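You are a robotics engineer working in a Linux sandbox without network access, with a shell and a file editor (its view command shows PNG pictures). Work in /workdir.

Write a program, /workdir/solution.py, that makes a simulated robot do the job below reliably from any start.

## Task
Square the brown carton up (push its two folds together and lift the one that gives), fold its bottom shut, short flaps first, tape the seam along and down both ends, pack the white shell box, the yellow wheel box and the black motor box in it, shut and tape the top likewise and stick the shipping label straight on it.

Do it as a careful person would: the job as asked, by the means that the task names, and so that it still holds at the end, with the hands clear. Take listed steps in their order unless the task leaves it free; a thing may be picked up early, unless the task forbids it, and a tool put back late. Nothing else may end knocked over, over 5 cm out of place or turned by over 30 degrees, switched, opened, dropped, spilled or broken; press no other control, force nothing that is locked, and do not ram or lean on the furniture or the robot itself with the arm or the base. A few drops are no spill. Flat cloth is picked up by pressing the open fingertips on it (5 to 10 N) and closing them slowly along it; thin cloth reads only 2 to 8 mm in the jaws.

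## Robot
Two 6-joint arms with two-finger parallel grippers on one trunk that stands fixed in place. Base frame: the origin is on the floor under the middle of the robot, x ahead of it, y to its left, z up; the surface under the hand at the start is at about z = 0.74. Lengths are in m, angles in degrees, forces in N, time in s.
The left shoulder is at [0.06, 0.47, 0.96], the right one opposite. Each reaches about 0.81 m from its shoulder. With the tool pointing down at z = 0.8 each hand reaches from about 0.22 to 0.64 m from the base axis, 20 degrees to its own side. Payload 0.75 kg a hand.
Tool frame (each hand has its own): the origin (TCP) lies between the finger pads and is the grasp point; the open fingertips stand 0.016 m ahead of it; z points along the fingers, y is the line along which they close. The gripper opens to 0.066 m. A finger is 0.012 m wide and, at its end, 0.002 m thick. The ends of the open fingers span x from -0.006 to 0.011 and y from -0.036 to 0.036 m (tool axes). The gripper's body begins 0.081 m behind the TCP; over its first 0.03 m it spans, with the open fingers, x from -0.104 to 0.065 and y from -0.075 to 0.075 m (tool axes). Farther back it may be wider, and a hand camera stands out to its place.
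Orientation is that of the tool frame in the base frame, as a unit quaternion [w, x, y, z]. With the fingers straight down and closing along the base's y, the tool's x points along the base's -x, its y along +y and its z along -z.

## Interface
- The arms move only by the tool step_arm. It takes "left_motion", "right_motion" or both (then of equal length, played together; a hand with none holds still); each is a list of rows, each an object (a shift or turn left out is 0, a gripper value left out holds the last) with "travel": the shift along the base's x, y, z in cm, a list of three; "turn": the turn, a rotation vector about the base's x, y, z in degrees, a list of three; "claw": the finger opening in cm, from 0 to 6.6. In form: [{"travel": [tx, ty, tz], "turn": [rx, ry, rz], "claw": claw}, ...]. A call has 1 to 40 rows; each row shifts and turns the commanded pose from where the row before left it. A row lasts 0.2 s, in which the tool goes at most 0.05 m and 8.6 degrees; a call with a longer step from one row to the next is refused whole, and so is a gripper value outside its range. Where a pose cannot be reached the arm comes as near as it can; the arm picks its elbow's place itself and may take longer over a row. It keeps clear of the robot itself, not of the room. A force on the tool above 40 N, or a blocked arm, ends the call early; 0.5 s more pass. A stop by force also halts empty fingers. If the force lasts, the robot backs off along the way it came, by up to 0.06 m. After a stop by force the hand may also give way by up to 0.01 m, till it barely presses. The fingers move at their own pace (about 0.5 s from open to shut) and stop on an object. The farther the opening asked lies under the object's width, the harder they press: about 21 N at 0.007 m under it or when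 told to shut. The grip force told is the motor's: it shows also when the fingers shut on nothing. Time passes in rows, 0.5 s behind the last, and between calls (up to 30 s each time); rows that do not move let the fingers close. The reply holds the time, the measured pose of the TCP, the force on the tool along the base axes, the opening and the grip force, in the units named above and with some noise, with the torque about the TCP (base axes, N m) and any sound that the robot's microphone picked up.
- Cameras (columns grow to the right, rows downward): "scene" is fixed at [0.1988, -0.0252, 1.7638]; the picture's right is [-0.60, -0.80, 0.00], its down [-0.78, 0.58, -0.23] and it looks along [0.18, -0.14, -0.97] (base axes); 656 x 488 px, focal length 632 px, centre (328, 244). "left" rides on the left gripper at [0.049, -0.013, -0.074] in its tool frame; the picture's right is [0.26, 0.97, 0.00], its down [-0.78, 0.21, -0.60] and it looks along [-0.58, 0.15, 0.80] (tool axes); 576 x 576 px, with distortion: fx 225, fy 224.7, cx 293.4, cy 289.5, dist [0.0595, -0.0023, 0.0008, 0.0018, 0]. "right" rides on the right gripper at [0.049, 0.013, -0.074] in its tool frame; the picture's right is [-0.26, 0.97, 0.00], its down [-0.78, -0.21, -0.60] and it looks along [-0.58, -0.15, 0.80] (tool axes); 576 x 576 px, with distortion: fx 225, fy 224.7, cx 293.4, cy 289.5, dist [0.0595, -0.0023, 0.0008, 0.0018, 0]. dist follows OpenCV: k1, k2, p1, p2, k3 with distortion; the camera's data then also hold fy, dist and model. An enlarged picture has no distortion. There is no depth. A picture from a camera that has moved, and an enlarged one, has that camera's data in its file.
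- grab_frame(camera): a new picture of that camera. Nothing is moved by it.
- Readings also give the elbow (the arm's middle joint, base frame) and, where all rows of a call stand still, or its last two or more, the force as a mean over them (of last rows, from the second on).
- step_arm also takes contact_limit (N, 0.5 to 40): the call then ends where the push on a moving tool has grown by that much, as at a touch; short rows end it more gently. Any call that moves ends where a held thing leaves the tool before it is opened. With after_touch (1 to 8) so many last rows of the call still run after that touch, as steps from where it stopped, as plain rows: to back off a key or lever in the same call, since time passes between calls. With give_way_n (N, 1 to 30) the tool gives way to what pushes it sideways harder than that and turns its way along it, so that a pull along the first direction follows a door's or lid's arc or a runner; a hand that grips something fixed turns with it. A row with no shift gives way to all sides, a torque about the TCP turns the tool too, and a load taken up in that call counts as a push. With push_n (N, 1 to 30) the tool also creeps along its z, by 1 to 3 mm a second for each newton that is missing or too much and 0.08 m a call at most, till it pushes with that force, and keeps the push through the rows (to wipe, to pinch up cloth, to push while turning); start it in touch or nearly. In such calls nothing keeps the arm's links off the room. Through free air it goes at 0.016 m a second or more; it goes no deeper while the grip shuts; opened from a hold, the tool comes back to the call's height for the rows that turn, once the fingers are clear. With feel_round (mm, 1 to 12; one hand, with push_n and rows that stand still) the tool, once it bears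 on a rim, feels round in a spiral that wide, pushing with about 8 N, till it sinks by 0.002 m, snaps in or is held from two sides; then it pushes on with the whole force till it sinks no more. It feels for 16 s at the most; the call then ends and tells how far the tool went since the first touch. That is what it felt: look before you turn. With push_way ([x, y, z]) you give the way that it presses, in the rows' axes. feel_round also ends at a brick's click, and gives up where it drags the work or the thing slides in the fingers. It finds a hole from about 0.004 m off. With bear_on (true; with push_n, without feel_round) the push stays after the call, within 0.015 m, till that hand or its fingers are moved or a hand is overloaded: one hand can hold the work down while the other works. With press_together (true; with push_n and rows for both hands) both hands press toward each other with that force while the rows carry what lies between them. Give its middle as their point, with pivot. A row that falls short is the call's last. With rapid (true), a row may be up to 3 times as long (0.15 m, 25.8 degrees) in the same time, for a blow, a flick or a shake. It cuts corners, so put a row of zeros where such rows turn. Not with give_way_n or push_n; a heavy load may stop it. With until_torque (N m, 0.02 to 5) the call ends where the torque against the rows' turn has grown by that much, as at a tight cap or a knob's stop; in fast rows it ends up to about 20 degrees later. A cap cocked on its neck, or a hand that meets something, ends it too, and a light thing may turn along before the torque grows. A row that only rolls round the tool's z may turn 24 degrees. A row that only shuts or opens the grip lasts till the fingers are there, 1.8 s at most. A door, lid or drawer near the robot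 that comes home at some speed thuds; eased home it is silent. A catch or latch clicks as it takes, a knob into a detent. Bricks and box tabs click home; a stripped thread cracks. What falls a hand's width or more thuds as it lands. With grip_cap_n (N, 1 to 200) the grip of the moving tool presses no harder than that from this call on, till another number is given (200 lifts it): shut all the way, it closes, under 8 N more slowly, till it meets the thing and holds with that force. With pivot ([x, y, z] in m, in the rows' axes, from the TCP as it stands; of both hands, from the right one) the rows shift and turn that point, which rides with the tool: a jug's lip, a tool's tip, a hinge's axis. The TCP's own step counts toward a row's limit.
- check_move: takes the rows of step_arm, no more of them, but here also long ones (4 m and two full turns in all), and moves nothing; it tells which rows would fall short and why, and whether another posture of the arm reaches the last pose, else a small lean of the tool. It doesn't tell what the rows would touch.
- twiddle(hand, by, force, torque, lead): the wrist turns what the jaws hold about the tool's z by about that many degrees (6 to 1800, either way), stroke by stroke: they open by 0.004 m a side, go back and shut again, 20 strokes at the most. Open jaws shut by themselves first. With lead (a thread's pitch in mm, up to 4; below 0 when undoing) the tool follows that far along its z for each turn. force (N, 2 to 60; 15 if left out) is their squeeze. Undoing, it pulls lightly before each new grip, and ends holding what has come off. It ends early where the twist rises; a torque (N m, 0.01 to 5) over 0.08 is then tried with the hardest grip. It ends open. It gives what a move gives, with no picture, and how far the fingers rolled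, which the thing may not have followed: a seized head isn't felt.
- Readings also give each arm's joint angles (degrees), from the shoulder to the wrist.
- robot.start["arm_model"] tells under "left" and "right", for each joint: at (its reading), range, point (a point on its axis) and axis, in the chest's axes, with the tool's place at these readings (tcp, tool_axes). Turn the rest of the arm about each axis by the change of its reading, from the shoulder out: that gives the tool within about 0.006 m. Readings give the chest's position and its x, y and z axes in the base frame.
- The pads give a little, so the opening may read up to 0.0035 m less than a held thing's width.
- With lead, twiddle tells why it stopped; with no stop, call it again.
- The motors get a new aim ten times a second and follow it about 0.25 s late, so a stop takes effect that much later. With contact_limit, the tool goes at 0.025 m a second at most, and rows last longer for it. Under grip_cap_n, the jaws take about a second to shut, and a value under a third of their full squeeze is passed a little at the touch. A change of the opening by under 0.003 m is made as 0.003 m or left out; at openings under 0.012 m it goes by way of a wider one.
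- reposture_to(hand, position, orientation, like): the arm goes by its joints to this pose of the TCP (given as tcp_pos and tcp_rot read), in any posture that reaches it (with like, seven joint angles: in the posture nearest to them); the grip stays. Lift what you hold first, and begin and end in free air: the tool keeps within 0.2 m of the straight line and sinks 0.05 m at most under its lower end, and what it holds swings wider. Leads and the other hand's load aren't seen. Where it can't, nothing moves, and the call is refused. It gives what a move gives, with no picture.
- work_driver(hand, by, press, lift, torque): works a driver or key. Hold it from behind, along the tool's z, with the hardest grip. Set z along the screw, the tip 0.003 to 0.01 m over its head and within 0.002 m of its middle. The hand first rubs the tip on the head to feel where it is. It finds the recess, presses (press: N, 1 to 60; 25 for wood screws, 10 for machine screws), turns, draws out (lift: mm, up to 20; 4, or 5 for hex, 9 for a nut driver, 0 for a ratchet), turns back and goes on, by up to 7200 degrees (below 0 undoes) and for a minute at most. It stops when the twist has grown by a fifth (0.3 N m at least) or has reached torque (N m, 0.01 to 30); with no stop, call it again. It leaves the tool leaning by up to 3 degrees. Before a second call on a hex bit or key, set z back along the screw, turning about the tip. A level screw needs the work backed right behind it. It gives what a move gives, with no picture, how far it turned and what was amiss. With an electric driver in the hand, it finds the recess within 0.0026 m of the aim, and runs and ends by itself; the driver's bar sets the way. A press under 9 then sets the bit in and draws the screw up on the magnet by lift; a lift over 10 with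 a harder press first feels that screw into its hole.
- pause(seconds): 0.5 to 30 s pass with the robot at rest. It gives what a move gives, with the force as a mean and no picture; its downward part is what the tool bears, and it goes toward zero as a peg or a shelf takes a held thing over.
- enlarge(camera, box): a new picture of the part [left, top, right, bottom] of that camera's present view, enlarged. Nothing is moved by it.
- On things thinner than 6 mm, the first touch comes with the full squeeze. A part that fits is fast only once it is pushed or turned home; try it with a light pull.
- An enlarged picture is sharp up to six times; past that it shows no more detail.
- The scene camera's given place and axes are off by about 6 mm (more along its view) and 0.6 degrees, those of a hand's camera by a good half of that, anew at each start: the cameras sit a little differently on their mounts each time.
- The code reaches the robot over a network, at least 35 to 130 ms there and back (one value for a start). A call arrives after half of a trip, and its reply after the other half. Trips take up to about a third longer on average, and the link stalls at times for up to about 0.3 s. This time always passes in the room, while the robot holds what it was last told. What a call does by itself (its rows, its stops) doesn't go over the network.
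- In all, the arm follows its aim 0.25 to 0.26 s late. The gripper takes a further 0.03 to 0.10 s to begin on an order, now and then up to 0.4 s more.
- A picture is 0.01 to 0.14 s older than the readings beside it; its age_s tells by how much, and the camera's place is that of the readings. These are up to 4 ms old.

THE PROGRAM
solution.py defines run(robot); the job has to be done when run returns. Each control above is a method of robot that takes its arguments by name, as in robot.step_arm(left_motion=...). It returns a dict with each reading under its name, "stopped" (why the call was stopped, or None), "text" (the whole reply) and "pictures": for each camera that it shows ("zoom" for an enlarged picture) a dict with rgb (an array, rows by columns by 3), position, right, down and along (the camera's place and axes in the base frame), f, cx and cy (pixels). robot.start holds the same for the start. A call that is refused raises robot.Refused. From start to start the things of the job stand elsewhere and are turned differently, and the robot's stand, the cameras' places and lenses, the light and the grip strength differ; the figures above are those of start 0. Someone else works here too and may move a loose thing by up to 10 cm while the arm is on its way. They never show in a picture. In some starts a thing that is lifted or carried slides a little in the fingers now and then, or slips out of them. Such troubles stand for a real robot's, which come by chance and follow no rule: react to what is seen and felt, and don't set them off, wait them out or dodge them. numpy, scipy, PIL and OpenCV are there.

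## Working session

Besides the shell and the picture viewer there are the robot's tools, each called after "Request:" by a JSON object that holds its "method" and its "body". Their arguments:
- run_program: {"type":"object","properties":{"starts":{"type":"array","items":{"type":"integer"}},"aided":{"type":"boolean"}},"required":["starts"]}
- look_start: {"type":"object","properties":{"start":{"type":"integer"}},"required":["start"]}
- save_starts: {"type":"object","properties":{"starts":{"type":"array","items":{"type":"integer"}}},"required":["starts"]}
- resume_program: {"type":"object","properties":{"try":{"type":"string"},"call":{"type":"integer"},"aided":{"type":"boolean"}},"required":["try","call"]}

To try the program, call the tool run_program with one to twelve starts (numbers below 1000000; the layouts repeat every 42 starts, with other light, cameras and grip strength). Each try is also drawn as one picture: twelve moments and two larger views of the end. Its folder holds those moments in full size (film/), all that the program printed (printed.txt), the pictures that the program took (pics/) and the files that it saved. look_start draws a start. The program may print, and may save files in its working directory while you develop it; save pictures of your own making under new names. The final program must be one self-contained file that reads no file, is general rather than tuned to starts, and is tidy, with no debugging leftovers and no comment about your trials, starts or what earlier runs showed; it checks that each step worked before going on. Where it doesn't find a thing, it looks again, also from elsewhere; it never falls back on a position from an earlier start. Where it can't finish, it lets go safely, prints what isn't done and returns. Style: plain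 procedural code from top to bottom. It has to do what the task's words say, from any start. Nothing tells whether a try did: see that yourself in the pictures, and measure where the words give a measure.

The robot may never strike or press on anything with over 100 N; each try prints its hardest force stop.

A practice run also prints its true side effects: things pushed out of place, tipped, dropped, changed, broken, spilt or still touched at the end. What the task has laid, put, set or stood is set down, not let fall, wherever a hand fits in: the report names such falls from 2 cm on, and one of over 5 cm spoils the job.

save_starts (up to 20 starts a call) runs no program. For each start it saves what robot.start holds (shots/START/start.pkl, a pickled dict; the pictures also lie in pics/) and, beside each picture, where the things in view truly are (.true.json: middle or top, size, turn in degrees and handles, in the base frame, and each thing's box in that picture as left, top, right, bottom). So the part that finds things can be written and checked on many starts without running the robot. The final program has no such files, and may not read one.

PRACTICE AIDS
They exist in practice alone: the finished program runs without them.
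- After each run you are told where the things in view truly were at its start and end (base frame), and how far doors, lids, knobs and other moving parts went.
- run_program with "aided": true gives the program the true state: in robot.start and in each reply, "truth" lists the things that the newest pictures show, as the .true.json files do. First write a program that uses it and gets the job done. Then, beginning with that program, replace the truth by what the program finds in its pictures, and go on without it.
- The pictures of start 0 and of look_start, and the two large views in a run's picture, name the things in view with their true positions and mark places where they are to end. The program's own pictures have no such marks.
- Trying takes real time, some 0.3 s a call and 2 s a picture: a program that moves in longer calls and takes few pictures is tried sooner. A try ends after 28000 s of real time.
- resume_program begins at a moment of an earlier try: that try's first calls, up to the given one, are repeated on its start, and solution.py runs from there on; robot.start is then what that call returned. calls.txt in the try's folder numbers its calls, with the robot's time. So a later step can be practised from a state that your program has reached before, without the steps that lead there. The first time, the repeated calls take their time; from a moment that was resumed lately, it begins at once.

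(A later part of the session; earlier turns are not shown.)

```bash
cd /workdir; cat dev/flip.py dev/flat.py dev/close.py dev/pack.py dev/label.py
```

```text
def clasping(axle, seam, gap=0.0, squeeze=0.0, roll=0.0, lift=0.5):
    """Both hands with the tips of their shut fingers on the carton's end walls, leaning toward the robot by roll."""
    return {hand: pushing(hand, axle + (0.115 + gap) * out, rot(seam, roll) @ leaning(out, 43, across(seam)), lift * UP - squeeze * out)
            for hand, out in zip(HANDS, (-seam, seam))}


def both(*stages):
    return {hand: [stage[hand] for stage in stages] for hand in HANDS}


def clasp(axle, seam, roll=0.0):
    travel({hand: (*place, 0.0) for hand, place in clasping(axle + 0.02 * UP, seam, 0.03, 0, roll).items()}, 1.02)
    swing(clasping(axle, seam, 0.012, 0, roll))
    follow(both(clasping(axle, seam, 0, 3, roll), clasping(axle, seam, 0, 10, roll)), speed=0.04)


def unclasp(axle, seam):
    follow(both(clasping(axle, seam), clasping(axle, seam, 0.02), clasping(axle + 0.1 * UP, seam, 0.03)))


def lay_over(middle, seam, goal):
    """Lifts the carton and tilts it away from the robot, then rolls it over its lowest edge onto its side."""
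    turned = heading(SEAM)
    axle = level(middle - 0.025 * across(seam), TABLE + 0.148)

    def stage(onward, height, lift):
        return clasping(level(goal + onward * across(turned), TABLE + height), turned, 0, 10, 0, lift)

    clasp(axle, seam, 40)
    follow(both(clasping(axle + 0.02 * UP, seam, 0, 10, 32), stage(-0.06, 0.195, 0.5)), speed=0.03, spin=15)
    follow(both(stage(-0.06, 0.178, -1), stage(-0.02, 0.174, -1.5), stage(0.018, 0.16, -1.5), stage(0.025, 0.13, -1), stage(0.022, 0.102, 0)),
           speed=0.03)
    unclasp(level(goal + 0.022 * across(turned), TABLE + 0.104), turned)


TIP = np.array([0.0, 0.0, 0.016])
SPOT, SEAM = np.array([0.368, -0.145, TABLE]), -45  # the place and bearing at which both hands get at the carton best


def tip_of(hand, aside=0.0):
    p, R = pose(hand)
    return p + R @ (TIP + [0, aside, 0])


def pushing(hand, tip, R, push, aside=0.0):
    """The pose to aim at, so that a fingertip stands at a point and exerts a force there."""
    point = TIP + [0, aside, 0]
    return exerting(hand, tip - R @ point, R, (np.asarray(push, float), point))


def drag(*points):
    """Slides the flat carton by a fingertip pressed on it."""
    R = slant(45, 12)
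    points = [level(point, TABLE + 0.012) for point in points]
    travel({"right": (points[0] + 0.02 * UP - R @ TIP, R, 0.0)}, 0.88)
    way = [pushing("right", two, R, 2.8 * unit(two - one) - 7 * UP) for one, two in zip(points, points[1:])]
    follow({"right": [pushing("right", points[0], R, -7 * UP)] + way}, speed=0.06)
    go("right", *pushing("right", points[-1] + 0.03 * UP, R, 0 * UP))


def drag_flat(middle, along, goal, yaw):
    """Pulls the flat carton by its middle, and then swings its right end round."""
    turn = yaw - bearing(along)
    pivot = goal - 0.02 * heading(yaw)
    if np.linalg.norm(level(pivot + 0.02 * along - middle, 0)) > 0.006:
        drag(middle - 0.02 * along, pivot)
    if abs(turn) > 2:
        drag(*[pivot + 0.16 * rot(UP, turn * share) @ along for share in (0, 0.33, 0.67, 1)])


def left_fold(middle, along, shear):
    """Where the left hand stops the carton, a little toward the robot from the middle of the fold."""
    return level(middle - (0.111 + 0.075 * cos(shear)) * along - 0.02 * across(along), TABLE + 0.002)


def suits_squaring(middle, yaw):
    """How well the hands get at a flat carton that lies there, and how free it is to rise: 1 at best."""
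    along = heading(yaw)
    fold, things = left_fold(middle, along, 0), others()
    worths = [1.0]
    for hand, out, tip, tilt in (("left", -along, fold - 0.01 * along, 45), ("left", -along, fold - 0.015 * along, 38),
                                 ("left", -along, fold - 0.06 * along + 0.06 * UP, 38),
                                 ("right", along, fold + 0.387 * along + 0.02 * across(along), 38)):
        R = leaning(out, tilt, -across(along))
        worths += [ease(hand, tip - R @ TIP, R) / 0.6, room((tip - R @ TIP, R, 0.02), things, False) / 0.02]
    ends = np.linspace(-0.107, 0.147, 12)[:, None, None] * across(along)
    sweep = np.linspace(0, 1, 12)[:, None] * np.array([0.372 * along, 0.153 * UP, 0.108 * (UP - along)])[:, None]
    points = (fold - 0.009 * along + ends + sweep.reshape(-1, 3)).reshape(-1, 3)
    return min(*worths, *((distance_to(thing, points).min() + 0.004) / 0.02 for thing in [PLATFORM, *things]))


def place_for_squaring():
    def liking(place):
        (x, y, _), yaw = place
        return -2 * abs(x - 0.375) - abs(y + 0.16) / 2 - abs(yaw + 92) / 100

    places = [(np.array([x, y, TABLE]), yaw) for x in (0.32, 0.335, 0.35, 0.375) for y in np.arange(-0.24, -0.03, 0.015)
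              for yaw in (-86, -91, -96)]
    best, most = None, -9.0
    for place in sorted(places, key=liking, reverse=True):
        worth = suits_squaring(*place) + liking(place) if 1 + liking(place) > most else most
        if worth > most:
            best, most = place, worth
    return best


def square_up(middle, along, angle):
    """Pushes the two folds together and lifts the right one over, so far that the carton springs back square."""
    fold = left_fold(middle, along, angle) - 0.008 * along
    hinge, radius = fold + 0.219 * along + 0.02 * across(along), 0.149
    outer = np.sign(leaning(along, 38, -across(along))[:, 1] @ along) / 2

    def stop(out, push, tilt=38, up=0.0):
        return pushing("left", fold - out * along + up * UP, leaning(-along, tilt, -across(along)), push)

    def catch(tip, push, angle):
        """The outer finger pushes the fold; once the carton has opened, the other one comes down on its top."""
        tilt, width = np.interp(angle, [16, 38, 78, 136], [25, 38, 38, 18]), np.interp(angle, [16, 38], [0.048, 0.02])
        return *pushing("right", tip, leaning(along, tilt, -across(along)), push, outer * width), width

    def arc(angle, inward, downward, out=0.0):
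        return catch(hinge + (radius + out) * (cos(angle) * along + sin(angle) * UP), -inward * along - downward * UP, angle)

    def squeeze(stages):
        return follow({"left": [stop(0.003, inward * along - 6 * UP, np.interp(angle, [30, 75], [38, 45]))
                                for angle, inward, _ in stages], "right": [arc(*stage) for stage in stages]}, speed=0.08)

    def fingertip_now():
        return tip_of("right", outer * opening("right"))

    beside = hinge + 0.176 * along
    travel({"left": (*stop(0.004, 0 * UP, up=0.02), 0.0), "right": catch(beside + 0.02 * UP, 0 * UP, 0)})
    follow({"left": [stop(0.004, -6 * UP)], "right": [catch(beside, -7 * UP, 0)]}, speed=0.06)
    fold[2], hinge[2] = tip_of("left")[2], fingertip_now()[2]
    untrim("right")
    follow({"left": [stop(0.004, -6 * UP)], "right": [arc(angle, 0, 0, 0.022)]})
    settle("right", tolerance=0.0007, tries=3)
    stages = [(3.5, 9, 0), (4.5, 15, 0), (7, 21, 0), (11, 23, 0), (16, 20, 1), (22, 14, 2), (30, 9, 3), (38, 7, 4), (60, 5, 5)]
    if squeeze([(angle, 4, 0), (angle, 8, 0)] + [stage for stage in stages if stage[0] > angle] + [(max(angle, 78), 5, 8)]):
        return
    for _ in range(3):
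        sunk = radius - math.hypot(*(fingertip_now() - hinge) @ np.array([along, UP]).T)
        radius -= sunk
        if sunk < 0.004:
            break
        squeeze([(max(angle, 78), 5, 8)])
    if squeeze([(91, 4, 16)]):
        return
    follow({"left": [stop(0.03, 0 * UP, up=0.01), stop(0.06, 0 * UP, up=0.06), stop(0.16, 0 * UP, up=0.13)]})
    follow({"right": [arc(100, 3, 16), arc(112, 2, 13), arc(124, 1, 10), arc(136, 0, 8)]}, speed=0.08)
    pause(15)
    follow({"right": [arc(angle, 0, 0) for angle in (125, 110, 95, 85)] + [arc(85, 0, 0, 0.04)]}, speed=0.1)


def pitched(pitch, forward):
    """The fingers point forward and down, one above the other."""
    return tool_axes(forward * cos(pitch) - UP * sin(pitch), forward * sin(pitch) + UP * cos(pitch))


def stand_up(edge, back, tall, side):
    """Takes the lying carton by the edge of its upper flap and stands it with that end up and that flap on this side.

    Tells whether it held on.
    """
    askew = rot([0, 1, 0], np.clip(bearing(back) - 15, 0, 30))

    def tipped(pitch, forward=back):
        return pitched(pitch, forward) @ rot(UP, 180) @ askew

    ahead = unit(level(tipped(22)[:, 2], 0))
    travel({"right": (edge - 0.04 * ahead + 0.03 * UP, tipped(30), 0.06)})
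    reach("right", edge - 0.03 * ahead + 0.004 * UP, tipped(22))
    pinch = edge + 0.016 * back - 0.002 * UP
    go("right", pinch, speed=0.08)
    if grip("right", 0.0) < 0.0012:
        grip("right", 0.05)
        shift("right", 0.03 * UP - 0.05 * ahead)
        return False
    out = side * across(heading(SEAM))
    end, over = level(SPOT + WIDTH * out, TABLE + tall - 0.016), np.array([0.4, SPOT[1], TABLE + tall + 0.07])
    untrim("right")
    way = [(pinch + (over - pinch) * [share ** 2, share ** 2, share], tipped(22 + 64 * share)) for share in (0.25, 0.5, 0.75, 1)]
    follow({"right": way + [(level(end, over[2]), tipped(88, out)), (end + 0.02 * UP, tipped(91, out))]}, speed=0.12)
    settle("right")
    go("right", end - 0.003 * UP, speed=0.05)
    held = opening("right") > 0.0012
    grip("right", 0.03)
    shift("right", 0.06 * UP)
    return held


LENGTH, WIDTH = 0.1118, 0.0768  # from the carton's middle to its end walls and to its side walls


def fingertip(tip, R, side, width):
    """The tool pose that puts the tip of the finger on the given side at a point."""
    outward = R[:, 1] * np.sign(R[:, 1] @ side)
    return np.asarray(tip) - 0.016 * R[:, 2] - (width / 2 + 0.001) * outward, R, width


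def leaning(out, tilt, camera):
    """Fingers one behind the other along out, the hand leaning outward, its camera on the given side."""
    z = -out * math.sin(math.radians(tilt)) - UP * math.cos(math.radians(tilt))
    R = tool_axes(z, out)
    return R if R[:, 0] @ camera > 0 else tool_axes(z, -out)


def flap_way(hinge, out, R, width, angles, radius=0.058, lead=0.006):
    """Poses in which the outer finger's pad folds a flap in by these angles."""
    way = []
    for angle in angles:
        s, c = math.sin(math.radians(angle)), math.cos(math.radians(angle))
        depth = lead * np.clip(angle / 25, 0, 1) - 0.002
        way.append(fingertip(hinge + radius * (UP * c - out * s) - depth * (UP * s + out * c), R, out, width))
    return way


def lifted(place, by):
    return (place[0] + by, *place[1:])


def crease_short_flaps(rim, seam):
    """Folds both short flaps in at once, so that their pushes cancel; they spring back halfway."""
    out = {"left": -seam, "right": seam}
    R = {hand: leaning(out[hand], tilt, -across(out[hand])) for hand, tilt in (("left", 36), ("right", 20))}

    def way(hand, *angles):
        return flap_way(rim + LENGTH * out[hand] + 0.01 * across(out[hand]) - 0.004 * UP, out[hand], R[hand], 0.04, angles)

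    travel({hand: lifted(way(hand, -14)[0], 0.035 * UP) for hand in HANDS}, rim[2] + 0.13)
    follow({hand: way(hand, -14, 0, 15, 30, 45, 60, 75, 90, 100) for hand in HANDS}, speed=0.08)
    settle(*HANDS)
    untrim(*HANDS)
    follow({hand: [lifted(place, 0.004 * UP) for place in way(hand, 80, 60, 45)]
            + [lifted(way(hand, 45)[0], 0.05 * UP + 0.02 * out[hand])] for hand in HANDS})


def straddling(hand, rim, seam, angle, gap, aside, roll, width=0.066):
    """One fingertip on this hand's short flap, at that flap's angle; the other outside a long flap."""
    inward = seam if hand == "left" else -seam
    radius = np.interp(angle, [65, 90], [0.036, 0.024])
    reach, height = radius * sin(angle) - gap * cos(angle), radius * cos(angle) + gap * sin(angle)
    tip = rim + (reach - LENGTH) * inward + aside * across(inward) + height * UP
    return fingertip(tip, slant(bearing(inward), 50, roll), -UP, width)


def catch_short_flaps(rim, seam):
    """Holds the short flaps down and rolls the hands, so that their other fingers bring the long flaps in over them."""
    def ways(*stages):
        return {hand: [straddling(hand, rim, seam, *stage) for stage in stages] for hand in HANDS}

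    swing({hand: lifted(way[0], 0.03 * UP) for hand, way in ways((50, 0.06, 0.037, 15)).items()})
    follow(ways((50, 0.03, 0.037, 15), (50, 0.008, 0.025, 15), (65, 0, 0.024, 18)), speed=0.1)
    lead(ways((80, 0.002, 0.024, 22), (90, 0.003, 0.024, 30), (90, 0.002, 0.024, 38)), gain=0.8 * UP, speed=0.08)
    rolls = ((0.001, 48), (0, 58), (-0.002, 68), (-0.004, 77), (-0.006, 84), (-0.008, 85, 0.058), (-0.009, 85, 0.053))
    return lead(ways(*[(90, gap, 0.024, *roll) for gap, *roll in rolls]), gain=0.4, speed=0.05, spin=25)


def draw_out(hand, rim, seam):
    inward = seam if hand == "left" else -seam
    place = straddling(hand, rim, seam, 90, 0.007, 0.022, 68)
    untrim(hand)
    if hand == "right":
        S["trim"]["left"] = S["trim"]["left"] * [0.2, 0.2, 1] - 0.004 * UP
        follow({"right": [place], "left": [S["aim"]["left"]]})
    away = fingertip(rim - 0.128 * inward + 0.022 * across(inward) + 0.1 * UP, slant(bearing(inward), 25, 68), -UP, 0.066)
    follow({hand: [place, lifted(place, 0.03 * UP - 0.055 * inward), away]}, speed=0.1)


def fold_long_flap(hand, rim, seam):
    """Folds the long flap on this hand's side down, and goes on pressing it."""
    out = across(seam) if hand == "left" else -across(seam)
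    R, shifted, width, sink = {"left": (slant(bearing(seam) - 50, 42), -0.03, 0.066, 0.04),
                               "right": (slant(bearing(seam) + 130, 38), 0.0, 0.004, 0.015)}[hand]

    def at(angle, gap=0.0):
        tip = (rim + shifted * seam + WIDTH * out + 0.002 * UP + 0.056 * (UP * cos(angle) - out * sin(angle))
               + (gap + 0.002) * (out * cos(angle) + UP * sin(angle)))
        return fingertip(tip, R, out, width)

    swing({hand: lifted(at(20, 0.025), 0.05 * UP)})
    follow({hand: [at(20, 0.02), at(20, 0.005)]})
    stopped = lead({hand: [at(angle) for angle in (30, 45, 60, 75, 90)]}, speed=0.06, gain=0.6)
    S["trim"][hand] = -sink * UP
    return stopped or follow({hand: [at(90)]})


FLOOR = TABLE + 0.008  # of the upright carton
BERTHS = {"black": (0.057, 0.03, 14), "yellow": (-0.043, 0.033, 14), "white": (0.0, -0.023, -8)}  # along, aside, lean


def astride(rim, seam, finger, *stages):
    """Both hands astride the long flaps, with the tip of the outer (1) or inner (-1) finger so far out and up from the crease."""
    ways = {}
    for hand, out, R in (("left", across(seam), slant(bearing(seam), 32)), ("right", -across(seam), slant(bearing(-seam), 30, 180))):
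        ways[hand] = [fingertip(rim - 0.025 * seam + (WIDTH + aside) * out + up * UP, R, finger * out, width) for aside, up, width in stages]
    return ways


def spread_flaps(rim, seam):
    """Bends both long flaps outward at once, to make room for the hand."""
    def arc(*angles):
        return astride(rim, seam, -1, *[(0.06 * sin(angle), 0.06 * cos(angle), 0.044) for angle in angles])

    travel({hand: lifted(way[0], 0.035 * UP) for hand, way in arc(-12).items()}, rim[2] + 0.13)
    follow(arc(-12, 0, 20, 40, 60, 80, 100), speed=0.08)
    follow({hand: way + [lifted(way[-1], 0.06 * UP)] for hand, way in arc(70, 45, 30).items()})


def raise_flaps(rim, seam):
    """Brings the long flaps upright again."""
    def ways(*stages):
        return astride(rim, seam, 1, *stages)

    travel({hand: way[0] for hand, way in ways((0.076, 0.09, 0.066)).items()}, rim[2] + 0.13)
    follow(ways((0.076, 0.033, 0.066), (0.05, 0.043, 0.06), (0.028, 0.054, 0.048), (0.005, 0.06, 0.036)), speed=0.08)
    lead(ways(*[(-0.014, 0.06, 0.03)] * 3), speed=0.08)
    untrim(*HANDS)
    follow(ways((0.014, 0.062, 0.03), (0.014, 0.12, 0.03)))


def boards(rim, seam, spread):
    """The walls and top flaps of the open carton, thickened outward."""
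    parts = []
    for out, half, length, angle in ((seam, LENGTH, 0.15, -3), (-seam, LENGTH, 0.15, -3),
                                     (across(seam), WIDTH, 0.22, spread), (-across(seam), WIDTH, 0.22, spread)):
        wall = np.column_stack([across(out), -out, UP])
        flap = rot(across(out), angle) @ wall
        parts += [solid(rim + half * out + axes @ [0, -0.03, up], axes, (length, 0.0635, height))
                  for axes, up, height in ((wall, -0.05, 0.1), (flap, 0.038, 0.076))]
    return parts


def berths(name, rim, seam):
    """How a box is to land in the carton, either way round; it leans a little, which keeps the hand off the side wall."""
    along, aside, lean = BERTHS[name]
    size = BOX_SIZES[name]
    centre = level(rim + along * seam + aside * across(seam), FLOOR + (size[2] * cos(lean) + size[1] * abs(sin(lean))) / 2)
    return [solid(centre, rot(seam, lean) @ rot(UP, bearing(seam) + turn), size) for turn in (0, 180)]


PINCH = 0.011  # how much of the label's length the fingers take


def take_label(label):
    """Pinches the end of the label that stands out of the feeder, and peels it off."""
    ahead = label["axes"][:, 0]
    R = pitched(25, ahead)
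    p = label["centre"] - (LABEL[0] / 2 - PINCH) * ahead - R @ TIP
    reach("left", p - 0.025 * ahead, R)
    go("left", p, speed=0.05)
    settle("left")
    grip("left", 0.0)
    follow({"left": [(p - back * ahead + up * UP, R) for back, up in ((0.003, 0.012), (0.012, 0.03), (0.025, 0.05), (0.04, 0.07))]},
           speed=0.03)


def lay_label(middle, seam, askew):
    """Lowers the hanging label onto the carton, far end first, and lets go once the other hand holds it down."""
    def at(x, z, pitch):
        R = pitched(pitch, rot(UP, -askew) @ seam)
        return middle + x * seam + z * UP - R @ TIP, R

    travel({"left": at(-0.022, 0.07, 25)}, middle[2] + 0.09)
    lead({"left": [at(-0.022, 0.045, 25), at(-0.028, 0.03, 27), at(-0.033, 0.015, 32), at(-0.035, 0.005, 36)]}, speed=0.03)
    travel({"right": (*dabbing(middle, seam, 0.02, 0, 0.03), 0.0)}, middle[2] + 0.1)
    follow({"right": [dabbing(middle, seam, 0.02, 0, 0.003), dabbing(middle, seam, 0.02, 0)]}, speed=0.04)
    grip("left", 0.008)
    follow({"left": [at(-0.052, 0.011, 36), at(-0.08, 0.06, 30)]}, speed=0.04)


def dabbing(middle, seam, x, aside, up=0.0):
    """The right hand with its fingertips over the label, or pressing on it."""
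    R = slant(bearing(-seam) - 25, 25)
    return pushing("right", middle + x * seam + aside * across(seam) + (up + 0.002) * UP, R, (0 if up else -5) * UP)


def press_label(middle, seam):
    """Presses the label down all over; a stroke would drag the light carton along."""
    spots = [(x, aside) for aside in (0, 0.019, -0.019) for x in np.linspace(0.038, -0.038, 7)]
    travel({"right": (*dabbing(middle, seam, *spots[0], 0.03), 0.0)}, middle[2] + 0.1)
    follow({"right": [dabbing(middle, seam, *spot, up) for spot in spots for up in (0.012, 0.004, 0, 0, 0, 0.012, 0.012)]})
```

```bash
cd /workdir; cat dev/plan.py dev/find.py dev/boxes.py dev/look.py dev/shapes.py
```

```text
PLATFORM = {"centre": np.array([-0.02, 0.0, 0.803]), "axes": np.eye(3), "size": np.array([0.4, 1.2, 0.06])}
TABLE = 0.74
REST = {"left": (np.array([0.3, 0.42, 1.1]), slant(0, 10)), "right": (np.array([0.3, -0.42, 1.1]), slant(0, 10))}


def sin(degrees):
    return math.sin(math.radians(degrees))


def cos(degrees):
    return math.cos(math.radians(degrees))


def across(v):
    return np.cross(UP, v)


def level(point, z):
    return np.array([point[0], point[1], z])


def solid(centre, axes, size):
    return {"centre": np.asarray(centre, float), "axes": axes, "size": np.asarray(size, float)}


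def block(xs, ys, zs):
    return np.array([[x, y, z] for z in zs for y in ys for x in xs])


def hand_bodies(width):
    """The gripper's parts, each as eight corners in the tool's axes."""
    bodies = [block((-0.018, 0.018), (-0.077, 0.077), (-0.097, -0.072)),
              block((0.046, 0.072), (-0.026, 0.026), (-0.088, -0.064)),
              block((-0.105, -0.03), (-0.023, 0.023), (-0.15, -0.102)),
              block((-0.035, 0.03), (-0.04, 0.04), (-0.24, -0.097))]
    for side in (1, -1):
        tip, knuckle, root = [block((-half, half), (side * width / 2, side * (width / 2 + thick)), [z]) for half, thick, z
                              in ((0.007, 0.002, 0.016), (0.027, 0.024, -0.044), (0.027, 0.024, -0.072))]
        bodies += [np.vstack([tip, knuckle]), np.vstack([knuckle, root])]
    return bodies


def filled(corners, n=5):
    """Points all through a body of eight corners."""
    ends = np.stack([np.linspace(1, 0, n), np.linspace(0, 1, n)], 1)
    return np.einsum("ia,jb,kc,abcx->ijkx", ends, ends, ends, corners.reshape(2, 2, 2, 3)).reshape(-1, 3)


def distance_to(thing, points):
    outside = np.abs((points - thing["centre"]) @ thing["axes"]) - thing["size"] / 2
    return np.linalg.norm(np.maximum(outside, 0), axis=-1) + np.minimum(outside.max(-1), 0)


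def room(place, things, table=True):
    """The least gap between a hand, at a pose and opening, and these things."""
    p, R, width = place
    points = p + np.vstack([filled(body) for body in hand_bodies(width)]) @ R.T
    return min(points[:, 2].min() - TABLE if table else 1, *(distance_to(thing, points).min() for thing in [PLATFORM, *things]))


def ease(hand, p, R):
    """How well an arm can take a pose: 1 with room to spare, under 0 not at all."""
    q = solve_arm(hand, p, R)
    if q is None:
        return -1.0
    span = np.linalg.norm(p - HAND_LENGTH * R[:, 2] - SHOULDER[hand])
    return min(1.0, (0.595 - span) / 0.04, (min((q - RANGES[:, 0]).min(), (RANGES[:, 1] - q).min()) - 5) / 15,
               (q[4] - 12) / 15)


def others(*names):
    return [thing for name, thing in S["things"].items() if name not in names]


def travel(goals, height=1.0):
    """Takes the hands up, over whatever stands on the table, and down to these poses."""
    def above(hand, p, R, *_):
        return within_reach(hand, level(p, max(p[2], height)), R), R

    rises = {hand: above(hand, *S["aim"][hand]) for hand in goals}
    untrim(*goals)
    claw = {hand: goal[2] for hand, goal in goals.items() if len(goal) > 2}
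    ways = {hand: [rises[hand]] + swing_way(hand, rises[hand], above(hand, *goal)) + [goal[:2]] for hand, goal in goals.items()}
    stopped = follow(ways, claw=claw, speed=0.22, spin=42)
    if not stopped:
        settle(*goals)
    return stopped


def rest(*hands):
    away = {hand: REST[hand] for hand in hands if np.linalg.norm(S["aim"][hand][0] - REST[hand][0]) > 0.01}
    if away:
        travel(away)


NEAR, WIDE = [0.004, 0.004, 0.002, 2], [0.009, 0.009, 0.002, 5]  # how far a guess may be off in place and bearing
HEIGHTS = {"feeder": 0.075, "gun": 0.029, "white": 0.034, "yellow": 0.015, "black": 0.018}  # of their middles, on the table
BEARINGS = {"feeder": range(-45, 46, 4), "gun": range(-30, 46, 4), "white": range(-90, 90, 4), "yellow": range(-90, 90, 5),
            "black": range(-90, 90, 6)}
LEFT_PART, RIGHT_PART = (np.array([0.43, 0.13, TABLE]), (0.27, 0.3)), (np.array([0.38, -0.4, TABLE]), (0.2, 0.36))
SURE = 0.3  # the least match at which a thing counts as seen


def clearest(shape, x, pics):
    return sorted(pics, key=lambda pic: -len(traced(shape, x, [], pic)[0]))[:5]


def locate(shape, centre, span, yaws, pics):
    """Where within that span of the centre a shape matches the pictures best, and how well."""
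    guesses = candidates(shape, centre, span, yaws, pics)
    return max((fit(shape, x, NEAR, clearest(shape, x, pics)) for x in guesses), key=lambda found: found[1])


def refit(shape, guess, pics, spread=WIDE):
    return fit(shape, fit(shape, guess, spread, pics)[0], np.array(spread) * 0.4, pics)


def accept(name, x, quality):
    if quality > SURE:
        S["things"].update(solids_of(name, x))
    return quality > SURE


def find(name, pics):
    """Measures where a thing lies, in the neighbourhood of its last known place; tells whether it is there."""
    shape, guess = shape_of(name), numbers_of(S["things"][name])
    x, quality = refit(shape, guess, pics)
    if quality < SURE + 0.08:
        yaws = guess[3] + np.array(BEARINGS.get(name, range(-30, 31, 4)))
        x, quality = max((x, quality), locate(shape, guess[:3], (0.12, 0.12), yaws, pics), key=lambda found: found[1])
    return accept(name, x, quality)


def look_over(target, turn):
    """Pictures of a part of the table, from above and from three sides."""
    hand, side = ("left", 130) if target[1] > -0.1 else ("right", -130)
    rest(*HANDS)
    return [sight("scene")] + [look(target, 0.38, 28, 1.08, **{hand: side + turn + step})[0] for step in (-60, 0, 60)]


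def search(name, pics=None):
    """Looks for a thing all over its part of the table, and again from elsewhere till it is found."""
    centre, span = RIGHT_PART if name == "gun" else LEFT_PART
    for offset, turn in ((0, 0), (0.14, 30), (-0.14, -30), (0, 60)):
        pics = pics or look_over(centre + offset * heading(90), turn)
        if accept(name, *locate(shape_of(name), centre + HEIGHTS[name] * UP, span, BEARINGS[name], pics)):
            return
        pics = None
    raise Trouble(f"the {name} can't be found")


def fit_carton(guess, pics):
    """The carton's state, near a guess of it, that matches the pictures best; and how well it does."""
    shape, spread = carton_shape(guess), np.array([0.018, 0.018, 0.003, 6] + ([5, 6, 6, 6, 6] if guess["shear"] > 10 else 5 * [1]))
    x, quality = refit(shape, carton_numbers(guess), pics, spread)
    if not guess["lying"]:
        other = x
        for k in (7, 8, 5, 6):
            other = max((np.r_[other[:k], angle, other[k + 1:]] for angle in [other[k], *range(-64, 92, 4)]),
                        key=lambda numbers: np.dot(match(shape, numbers, pics, 1), [1, -0.15]))
        other, better = fit(shape, other, 0.3 * spread, pics)
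        x, quality = (other, better) if better > quality + 0.004 else (x, quality)
    return carton_from(x, guess["lying"], guess["far"]), quality


def find_carton(guesses, pics, span=(0.12, 0.12)):
    """Measures how the carton stands, which one of the guesses tells roughly; tells whether it was found."""
    found = [fit_carton(guess, clearest(carton_shape(guess), carton_numbers(guess), pics)) for guess in guesses]
    sure = 0.32 if min(guess["shear"] for guess in guesses) < 10 else 0.255
    for guess in guesses:
        if max(quality for _, quality in found) < sure + 0.04:
            numbers = carton_numbers(guess)
            x, _ = locate(carton_shape(guess), numbers[:3], span, numbers[3] + np.arange(-42, 43, 3), pics)
            guess = carton_from(np.r_[x, numbers[4:]], guess["lying"], guess["far"])
            found.append(fit_carton(guess, clearest(carton_shape(guess), x, pics)))
    carton, quality = max(found, key=lambda both: both[1])
    if quality > sure:
        S["carton"] = carton
    return quality > sure


def see_carton(*guesses, hands=HANDS):
    """Looks at the carton, and again from elsewhere till it is found as it was or in one of these states."""
    guesses, pics = guesses or [S["carton"]], []
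    lying, middle = guesses[0]["lying"], guesses[0]["middle"]
    view = (middle, 0.36, 32, 1.0) if lying else (middle + 0.0505 * UP, 0.3, 42, middle[2] + 0.19)
    for turn in (20 * lying, 55, -30, 90):
        pics += look(*view, **{hand: 90 + turn if hand == "left" else -90 - turn for hand in hands})
        if len(pics) > 1 and find_carton(guesses, pics):
            return S["carton"]
    raise Trouble("the carton can't be found")


def expected(**changes):
    return {**S["carton"], **changes}


def standing():
    """The middle of the standing carton's rim, and the way that its seam runs."""
    return S["carton"]["middle"] + 0.0505 * UP, S["carton"]["axes"][:, 0]


def tape_seen(pics):
    """Whether a more orange band runs along the seam and down both ends."""
    (rim, seam), bodies = standing(), wired(carton_boards(S["carton"]))[1]
    spots = [(x, 0.005) for x in (-0.09, -0.045, 0, 0.045, 0.09)] + [(-0.116, -0.03), (0.116, -0.03)]
    contrast = np.zeros(len(spots))
    for (k, (x, height)), pic in itertools.product(enumerate(spots), pics):
        points = rim + x * seam + height * UP + np.outer([-0.05, -0.009, 0.009, 0.05], across(seam))
        pixels = np.float32(project(pic, points))[None]
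        if cv2.remap(pic["mask"], pixels, None, cv2.INTER_NEAREST).all() and not hidden(pic["position"], points, bodies).any():
            colours = np.log(cv2.remap(cv2.blur(pic["rgb"], (3, 3)), pixels, None, cv2.INTER_LINEAR)[0] + 10.0)
            orange = colours[:, 0] - colours[:, 2]
            contrast[k] = max(contrast[k], orange[1:3].min() - orange[[0, 3]].mean())
    S["contrast"] = contrast
    return contrast.min() > 0.08


def see_gun():
    """Measures how the gun sits in the right hand; tells whether it was seen there."""
    (p, R), (handle, axes) = pose("right"), S["gun"]

    def seated(x):
        turned = from_rotvec(x[3:]) @ axes
        return handle + x[:3] + 0.05 * (axes - turned)[:, 0], turned

    def shape(x):
        return gun_shape(p + R @ seated(x)[0], R @ seated(x)[1])

    x, quality = refit(shape, np.zeros(6), [sight("right")], [0.004, 0.0015, 0.004, 2, 3, 3])
    if quality > SURE:
        S["gun"] = seated(x)
    return quality > SURE


BOX_SIZES = {"white": np.array([0.16, 0.05, 0.068]), "yellow": np.array([0.112, 0.032, 0.03]),
             "black": np.array([0.058, 0.042, 0.036])}
PARKING = {"white": (-0.083, 0.0), "yellow": (0.006, 0.045), "black": (0.006, -0.065)}  # on the platform, where both arms reach
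GENTLE = 7  # the white box is crushed by a full grip


def holds(box):
    """Ways to take a box by its sides, the plainest first: what each costs, and the tool's place and axes in the box's axes."""
    length, _, height = box["size"]
    depth, off_centre = (0.022, 0.015) if height > 0.05 else (0.016, length / 2 - 0.018)
    found = []
    for tilt, lean, along, roll in itertools.product((0, 8, -8, 16, -16, 24, -24, 35, -35, 46, -46), (0, 10, -10, 18, -18),
                                                     (0, off_centre, -off_centre), (0, 180)):
        R = rot([1, 0, 0], lean) @ slant(0, tilt, roll)
        found.append((abs(tilt) / 100 + abs(lean) / 30 + 0.3 * (along != 0), [along, 0, height / 2 - depth] - R @ TIP, R))
    return sorted(found, key=lambda hold: hold[0])


def held_at(box, hold):
    return box["centre"] + box["axes"] @ hold[1], box["axes"] @ hold[2]


def jaws_for(box, spare):
    return min(box["size"][1] + spare, 0.066)


def plan_move(name, goals, hands=HANDS, obstacles=()):
    """The hand and hold that suit best for taking a box to one of these goals."""
    box, around = S["things"][name], others(name)
    best, most = None, -9.0

    def worth(hand, where, hold, spare, things, gap):
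        p, R = held_at(where, hold)
        easy = min(ease(hand, p, R), ease(hand, p + 0.07 * UP, R))
        return easy if easy < 0 else min(easy, room((p, R, jaws_for(box, spare)), things) / gap)

    for hold, hand in itertools.product(holds(box), hands):
        if most >= 1 - hold[0]:
            break
        first = worth(hand, box, hold, 0.024, around, 0.01)
        for goal in goals if first > max(0, most + hold[0]) else []:
            both_ends = min(first, worth(hand, goal, hold, 0.012, around + list(obstacles), 0.006))
            if both_ends > max(0, most + hold[0]):
                best, most = (hand, hold, goal), both_ends - hold[0]
    return best


def take_box(name, goals, **options):
    """Grips and lifts a box; tells the hand, the hold and the goal, or None."""
    for _ in range(4):
        plan = plan_move(name, goals, **options)
        if plan is None:
            return None
        hand, hold, goal = plan
        box = S["things"][name]
        p, R = held_at(box, hold)
        rest(*[other for other in HANDS if other != hand])
        travel({hand: (p + 0.07 * UP, R, jaws_for(box, 0.024))})
        if not find(name, [sight(hand)]):
            return None
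        seen = S["things"][name]
        if np.linalg.norm(seen["centre"] - box["centre"]) > 0.015 or seen["axes"][:, 0] @ box["axes"][:, 0] < cos(9):
            continue
        p, R = held_at(seen, hold)
        follow({hand: [(p + 0.045 * UP, R), (p, R)]}, speed=0.1)
        if abs(miss(hand)[2]) < 0.007:
            settle(hand)
            if abs(grip(hand, 0.0, grip_cap_n=GENTLE) - box["size"][1]) < 0.005:
                shift(hand, 0.03 * UP, speed=0.08)
                return plan
        grip(hand, 0.066)
        shift(hand, 0.08 * UP)
    return None


def put_box(name, hand, hold, goal, height):
    """Carries the box in the hand to its goal and sets it down; tells whether it was still there."""
    p, R = held_at(goal, hold)
    width = goal["size"][1]
    travel({hand: (p + 0.06 * UP, R)}, height)
    there = opening(hand) > width - 0.008
    if there:
        go(hand, p - 0.002 * UP, speed=0.07)
        S["things"][name] = goal
    grip(hand, jaws_for(goal, 0.014), grip_cap_n=200)
    shift(hand, 0.06 * UP, speed=0.1)
    return there


CAMERA = np.array([0.049, 0.0, -0.074])  # in the tool's axes


def viewpoint(hand, target, side, distance, slope):
    """A pose from which the hand's camera sees a point clear of the fingers, from about that bearing."""
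    def pose_from(turn, flatter):
        R = slant(side + turn + 180, slope + flatter - 12)
        return target + distance * (sin(slope + flatter) * heading(side + turn) + cos(slope + flatter) * UP) - R @ CAMERA, R, 0.066

    def worth(choice):
        return min(0.6, ease(hand, *pose_from(*choice)[:2])) - abs(choice[0]) / 200 - choice[1] / 80

    return pose_from(*max(itertools.product(range(-180, 180, 10), (0, 8, 16, 24)), key=worth))


def sight(camera):
    """A new picture, with a mask of what the robot doesn't hide in it."""
    pic = picture(camera)
    return {**pic, "mask": free_of(pic, robot_outlines(camera))}


def robot_outlines(camera):
    outlines = [] if camera == "scene" else finger_outlines(camera)
    for hand in set(HANDS) - {camera}:
        p, R = pose(hand)
        outlines += [p + (1.1 * body - 0.1 * body.mean(0)) @ R.T for body in hand_bodies(opening(hand))]
        knots = [p - HAND_LENGTH * R[:, 2], np.array(S["last"][hand + "_elbow"]), SHOULDER[hand]]
        cube = block(*[(-0.045, 0.045)] * 3)
        outlines += [np.vstack([one + cube, two + cube]) for one, two in zip(knots, knots[1:])]
    return outlines


def look(target, distance, slope=42, height=1.05, **sides):
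    """Pictures of a point, taken by these hands from these bearings."""
    travel({hand: viewpoint(hand, target, side, distance, slope) for hand, side in sides.items()}, height)
    return [sight(hand) for hand in sides]


BOARD = 0.0035
OPEN, SHUT = np.zeros(4), np.full(4, 90.0)  # how far the short flaps and the long flaps are folded in
LABEL = np.array([0.09, 0.06, 0.0002])


def carton_from(x, lying, far):
    """A carton's state from its place, its bearing, the angle between its walls and the angles of the flaps at one end."""
    return {"middle": np.array(x[:3]) + lying * 0.075 * sin(x[4]) * UP, "axes": rot(UP, x[3]) @ rot([1, 0, 0], 90 * lying),
            "shear": x[4], "flaps": np.array(x[5:9]), "lying": lying, "far": far}


def carton_numbers(carton):
    """The numbers of a carton that rests on the table."""
    height = BOARD if carton["lying"] else 0.0515 + 0.075 * cos(carton["far"][0])
    return np.r_[carton["middle"][:2], TABLE + height, bearing(carton["axes"][:, 0]), carton["shear"], carton["flaps"]]


def carton_boards(carton):
    ways = np.array([[1.0, 0, 0], heading(carton["shear"])])
    parts = []
    for k, (side, way, width, half, gap) in enumerate(2 * [(0.11 * ways[0], ways[1], 0.15, 0.047, 0.008)]
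                                                      + 2 * [(0.075 * ways[1], -ways[0], 0.22, 0.0512, 0.0055)]):
        out = (-1) ** k * np.array([way[1], -way[0], 0])
        middle = (-1) ** k * side + BOARD / 2 * out
        parts.append((middle, [way, out, UP], (width, BOARD, 2 * half)))
        for end, angle in ((UP, carton["flaps"][k]), (-UP, carton["far"][k])):
            onward, face = cos(angle) * end - sin(angle) * out, cos(angle) * out + sin(angle) * end
            parts.append((middle + half * end + 0.038 * onward, [way, face, onward], (width - gap, BOARD, 0.076)))
    return [solid(carton["middle"] + carton["axes"] @ centre, carton["axes"] @ np.transpose(axes), size) for centre, axes, size in parts]


def carton_shape(carton):
    """The carton's shape from its numbers; those left out stay as they are."""
    numbers, behind = carton_numbers(carton), [corners(thing) for thing in others()]
    return lambda x: wired(carton_boards(carton_from(np.r_[x, numbers[len(x):]], carton["lying"], carton["far"])), behind)


def gun_shape(handle, axes):
    """The gun's handle, and the rings on its roll."""
    edges, bodies = wired([solid(handle + 0.005 * axes[:, 0], axes, (0.1275, 0.0216, 0.026))])
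    circle = np.array([heading(angle) for angle in range(0, 361, 10)])
    rings = [handle + ([0.1295, 0.0265, height] + radius * arc) @ axes.T for radius, height, arc in (
        (0.0546, 0.024, circle), (0.038, 0.024, circle), (0.0367, 0.024, circle), (0.014, 0.0285, circle[::2]),
        (0.0546, -0.024, circle[17:21]))]
    return np.vstack([edges] + [np.stack([ring[:-1], ring[1:]], 1) for ring in rings]), bodies


def solids_of(name, x):
    """The room that a thing takes up, by parts. The feeder's place is that of its label, the gun's that of its handle."""
    origin, axes = np.array(x[:3]), rot(UP, x[3])
    parts = {"feeder": {"feeder": ((0, 0, 0), LABEL), "housing": ((0.0425, 0, -0.0385), (0.108, 0.118, 0.073))},
             "gun": {"gun": ((0, 0, 0), (0.14, 0.024, 0.03)), "roll": ((0.1295, 0.0265, 0), (0.1, 0.1, 0.058))}}
    return {part: solid(origin + axes @ offset, axes, size)
            for part, (offset, size) in parts.get(name, {name: ((0, 0, 0), BOX_SIZES.get(name, LABEL))}).items()}


def shape_of(name):
    """A thing's shape from its place and bearing."""
    if name == "gun":
        return lambda x: gun_shape(np.array(x[:3]), rot(UP, x[3]))
    behind = [corners(board) for board in carton_boards(S["carton"])] if "carton" in S and name != "label" else []
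    return lambda x: wired(solids_of(name, x).values(), behind)


def numbers_of(thing):
    return np.r_[thing["centre"], bearing(thing["axes"][:, 0])]
```

```bash
cd /workdir; cat dev/spy.py dev/mk.sh dev/lg.sh; nproc; ls runs | tail -30
```

```text
TRUE_NAMES={"white":"white shell box","yellow":"yellow wheel box","black":"black motor box","feeder":"shipping label","gun":"red tape gun","label":"shipping label"}
SHIFT=np.zeros(3)
def listed(name): return any(t["name"]==name for t in S.get("truth",[]))
_note=note
def note(reply):
    _note(reply)
    if "truth" in reply and "pictures" in reply and reply["pictures"]:
        for t in reply["truth"]: S.setdefault("seen",{})[t["name"]]={**t,"call":getattr(S["robot"],"n",0)}
    return reply
def fresh(name,calls=8):
    t=S.get("seen",{}).get(name)
    return t if t and t.get("call",0)>=S["robot"].n-calls else None
def true_carton(lying):
    d={n[13:]:fresh(n) for n in S.get("seen",{}) if n.startswith("brown carton") and "inside" not in n and fresh(n) and "centre" in fresh(n)}
    th=[180-d[k]["now"] if k=="back wall" else d[k]["now"] for k in d if k.endswith(" wall") and "now" in d[k]]
    if len(d)<4 or not th: return None
    th=np.mean(th)
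    slope=np.array([cos(th),sin(th),0]); N={"left":np.cross(slope,UP),"front":np.array([0,1.,0])}; N["right"]=-N["left"]; N["back"]=-N["front"]
    O={"left":np.array([0.11,0,0]),"right":np.array([-0.11,0,0]),"front":0.075*slope,"back":-0.075*slope}
    src=[];dst=[]
    for k,t in d.items():
        side=k.split()[0] if k else "front"; o=O[side]+0.0018*N[side]
        if k.endswith("flap"):
            z=UP if "bottom" in k else -UP; o=o+0.0505*z+0.038*(z*cos(t["now"])-N[side]*sin(t["now"]))
        src.append(o); dst.append(t["centre"])
    src=np.array(src,float); dst=np.array(dst); R=Rotation.align_vectors(dst-dst.mean(0),src-src.mean(0))[0].as_matrix(); m=dst.mean(0)-R@src.mean(0)
    if not lying: sz=np.sign(R[2,2]); sx=np.sign(R[:,0]@heading(SEAM)); sy=sx*sz
    else: sy=np.sign(R[2,1]); sz=-np.sign(R[0,2]); sx=sy*sz
    A=R*[sx,sy,sz]; end="bottom" if sz>0 else "top"; far="top" if sz>0 else "bottom"
    order=(["left","right"][::int(sx)])+(["front","back"][::int(sy)])
    flaps=np.array([d[n+" "+end+" flap"]["now"] if n+" "+end+" flap" in d else np.nan for n in order])
    fars=[d[n+" "+far+" flap"]["now"] for n in order if n+" "+far+" flap" in d]
    X=unit(level(A[:,0],0)); B=np.column_stack([X,across(X),UP]) if not lying else np.column_stack([X,UP,-across(X)])
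    return dict(middle=m,axes=B,shear=th if sx*sy>0 else 180-th,flaps=flaps,far=fars,tilt=np.linalg.norm(rotvec(A@B.T)))
def ints(v,k=1): return "["+" ".join("-" if np.isnan(a) else "%d"%round(a*k) for a in v)+"]"
QUAL=[]
_accept=accept
def accept(name,x,quality):
    t=fresh(TRUE_NAMES[name],30 if S["step"]=="bearings" else 4); out="no truth"
    if t:
        c=np.array(t["handles"][0] if name=="gun" else t["centre"]); yaw=t["yaw"]+90*(name in("feeder","label"))
        out="err %s %.1f"%(ints(x[:3]-c,1e3),(x[3]-yaw+90)%180-90)+(" TILT %.0f"%t["tilt"] if t["tilt"]>3 else "")
    old=S["things"].get(name)
    print("   %s %s %.0f q%.2f %s"%(name,ints(x[:3],1e3),x[3],quality,out),"moved "+ints(x[:3]-old["centre"],1e3) if old else "")
    return _accept(name,x,quality)
_find=find
def find(name,pics):
    log_look("thing",pics,S["things"][name],fresh(TRUE_NAMES[name]),name=name); return _find(name,pics)
_search=search
def search(name,pics=None):
    if pics is None: print("SEARCH",name)
    elif name=="feeder": log_look("survey",pics,None,dict(S.get("seen",{})))
    return _search(name,pics)
_fit_carton=fit_carton
def fit_carton(guess,pics):
    r=_fit_carton(guess,pics); QUAL.append(r[1]); return r
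_find_carton=find_carton
def find_carton(guesses,pics,*a):
    QUAL.clear(); ok=_find_carton(guesses,pics,*a); c=S.get("carton",guesses[0]); t=true_carton(c["lying"])
    if len(pics)<12: log_look("carton",pics,list(guesses),t,found=ok)
    out="   %s %s %.1f th%.0f %s q%s"%(("lie" if c["lying"] else "std") if ok else "NOT FOUND",ints(c["middle"],1e3),bearing(c["axes"][:,0]),c["shear"],ints(c["flaps"]),ints(QUAL,100))
    if t: out+=" err %s %.1f %.0f %s"%(ints(c["middle"]-t["middle"],1e3),bearing(c["axes"][:,0])-bearing(t["axes"][:,0]),c["shear"]-t["shear"],ints(c["flaps"]-t["flaps"]))+(" TILT %.0f"%t["tilt"] if t["tilt"]>3 else ""); S["true_carton"]=t
    print(out); return ok
_tape_seen=tape_seen
def tape_seen(pics):
    r=_tape_seen(pics); log_look("tape",pics,None,None); print("   tape",ints(S["contrast"],100),r); return r
_refit=refit
def refit(*a):
    r=_refit(*a); S["quality"]=r[1]; return r
_sight=sight
LASTPIC=[None]
def sight(camera):
    LASTPIC[0]=_sight(camera); return LASTPIC[0]
_see_gun=see_gun
def see_gun():
    before=S["gun"]; r=_see_gun(); log_look("held",LASTPIC[:],before,fresh("red tape gun",1),pose=pose("right"),seen=S["gun"])
    if not r: print("   GUN NOT SEEN q%.2f"%S["quality"])
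    return r
def truth_roller():
    rim,X=S["frame"]; zoom_at("scene",rim+roller_place(rim,X)[0]*X,0.36); p,R=pose("right"); t=fresh("red tape gun",1); tc=true_carton(False) or S.get("true_carton")
    if not t or not tc: return np.full(3,np.nan),S["carton"],np.full(3,np.nan)
    c=np.array(t["centre"]); hh=np.array(t["handles"][0]); d=unit(c-hh); w=unit(np.cross(d,-R[:,1])); u=rot(w,-10.7)@d
    return (hh+np.column_stack([u,np.cross(w,u),w])@ROLLER-tc["middle"]-0.0505*UP)@tc["axes"],tc,w@tc["axes"]
def gl(tag):
    rim,X=S["frame"]; r,tc,w=truth_roller(); L=np.column_stack([X,across(X),UP]); G=S["gun"][1]
    print("%-11s"%tag,S["robot"].n,"est",ints(roller_place(rim,X),1e3),"true",ints(r,1e3),"o%.1f"%(1e3*opening("right")),"M",ints([np.dot(S["last"]["right_torque"],L[:,1])],100),"c",ints((tc["middle"]+0.0505*UP-rim)@tc["axes"],1e3)," ".join(S["heard"]-{"heard"}),file=None if globals().get("GL") else SIDE)
def peek(tag,cams=("scene",),lying=False):
    """dev: a picture for the truth, and one line of state"""
    for c in cams: LASTPIC[0]=_raw_view(c)
    S["seen"]={n:t for n,t in S.get("seen",{}).items() if t.get("call",0)>S["robot"].n-len(cams)}
    t=true_carton(lying); out="%-8s %d "%(tag,S["robot"].n)+" ".join("%s e%s F%s o%.0f g%.0f"%(h[0],ints(miss(h),1e3),ints(force(h)),opening(h)*1e3,S["last"][h+"_gripper_force"]) for h in HANDS)
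    if t: out+=" | %s %.1f th%.0f %s"%(ints(t["middle"],1e3),bearing(t["axes"][:,0]),t["shear"],ints(t["flaps"]))+(" TILT %.0f"%t["tilt"] if t["tilt"]>2 else "")
    print(out)
def peek2(tag,cams=("scene","right")):
    """as peek, in the carton's axes"""
    for c in cams: _raw_view(c)
    S["seen"]={n:t for n,t in S.get("seen",{}).items() if t.get("call",0)>S["robot"].n-len(cams)}; A=S["carton"]["axes"]
    t=true_carton(False) if cams else None; out="%-7s"%tag+" ".join("%s e%s F%s g%.0f"%(h[0],ints(miss(h)@A,1e3),ints(force(h)@A),S["last"][h+"_gripper_force"]) for h in HANDS)
    if t: out+=" | %s %.1f th%.0f %s"%(ints((t["middle"]-S["carton"]["middle"])@A,1e3),bearing(t["axes"][:,0])-bearing(A[:,0]),t["shear"],ints(t["flaps"]))+(" TILT %.0f"%t["tilt"] if t["tilt"]>2 else "")
    print(out)
#!/bin/bash
# usage: mk.sh parts...   -> solution.py
cd /workdir; out=solution.py; : > $out
for p in "$@"; do cat dev/$p.py >> $out; echo >> $out; done
python3 -c "import ast;ast.parse(open('/workdir/solution.py').read())"
#!/bin/bash
# lg.sh run from-pattern [to-pattern]
for d in /workdir/runs/$1; do echo "== $(basename $d)"; sed -n "/$2/,/${3:-## END}/p" $d/log.txt | grep -v "heard: rip$" | sed 's/; the commanded pose.*//; s/approached as far as the arm can: //; s/(the readings are.*//; s/(1 is at the shoulder)//' | cut -c1-150; done
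2
100_start29
100_start32
100_start33
100_start5
101_start0
101_start10
101_start16
101_start19
101_start29
101_start32
101_start33
101_start5
102_start29
103_start29
104_start29
105_start29
106_start29
107_start29
108_start19
109_start19
110_start19
111_start19
112_start29
113_start2
114_start29
115_start29
116_start29
117_start29
118_start29
119_start29
```

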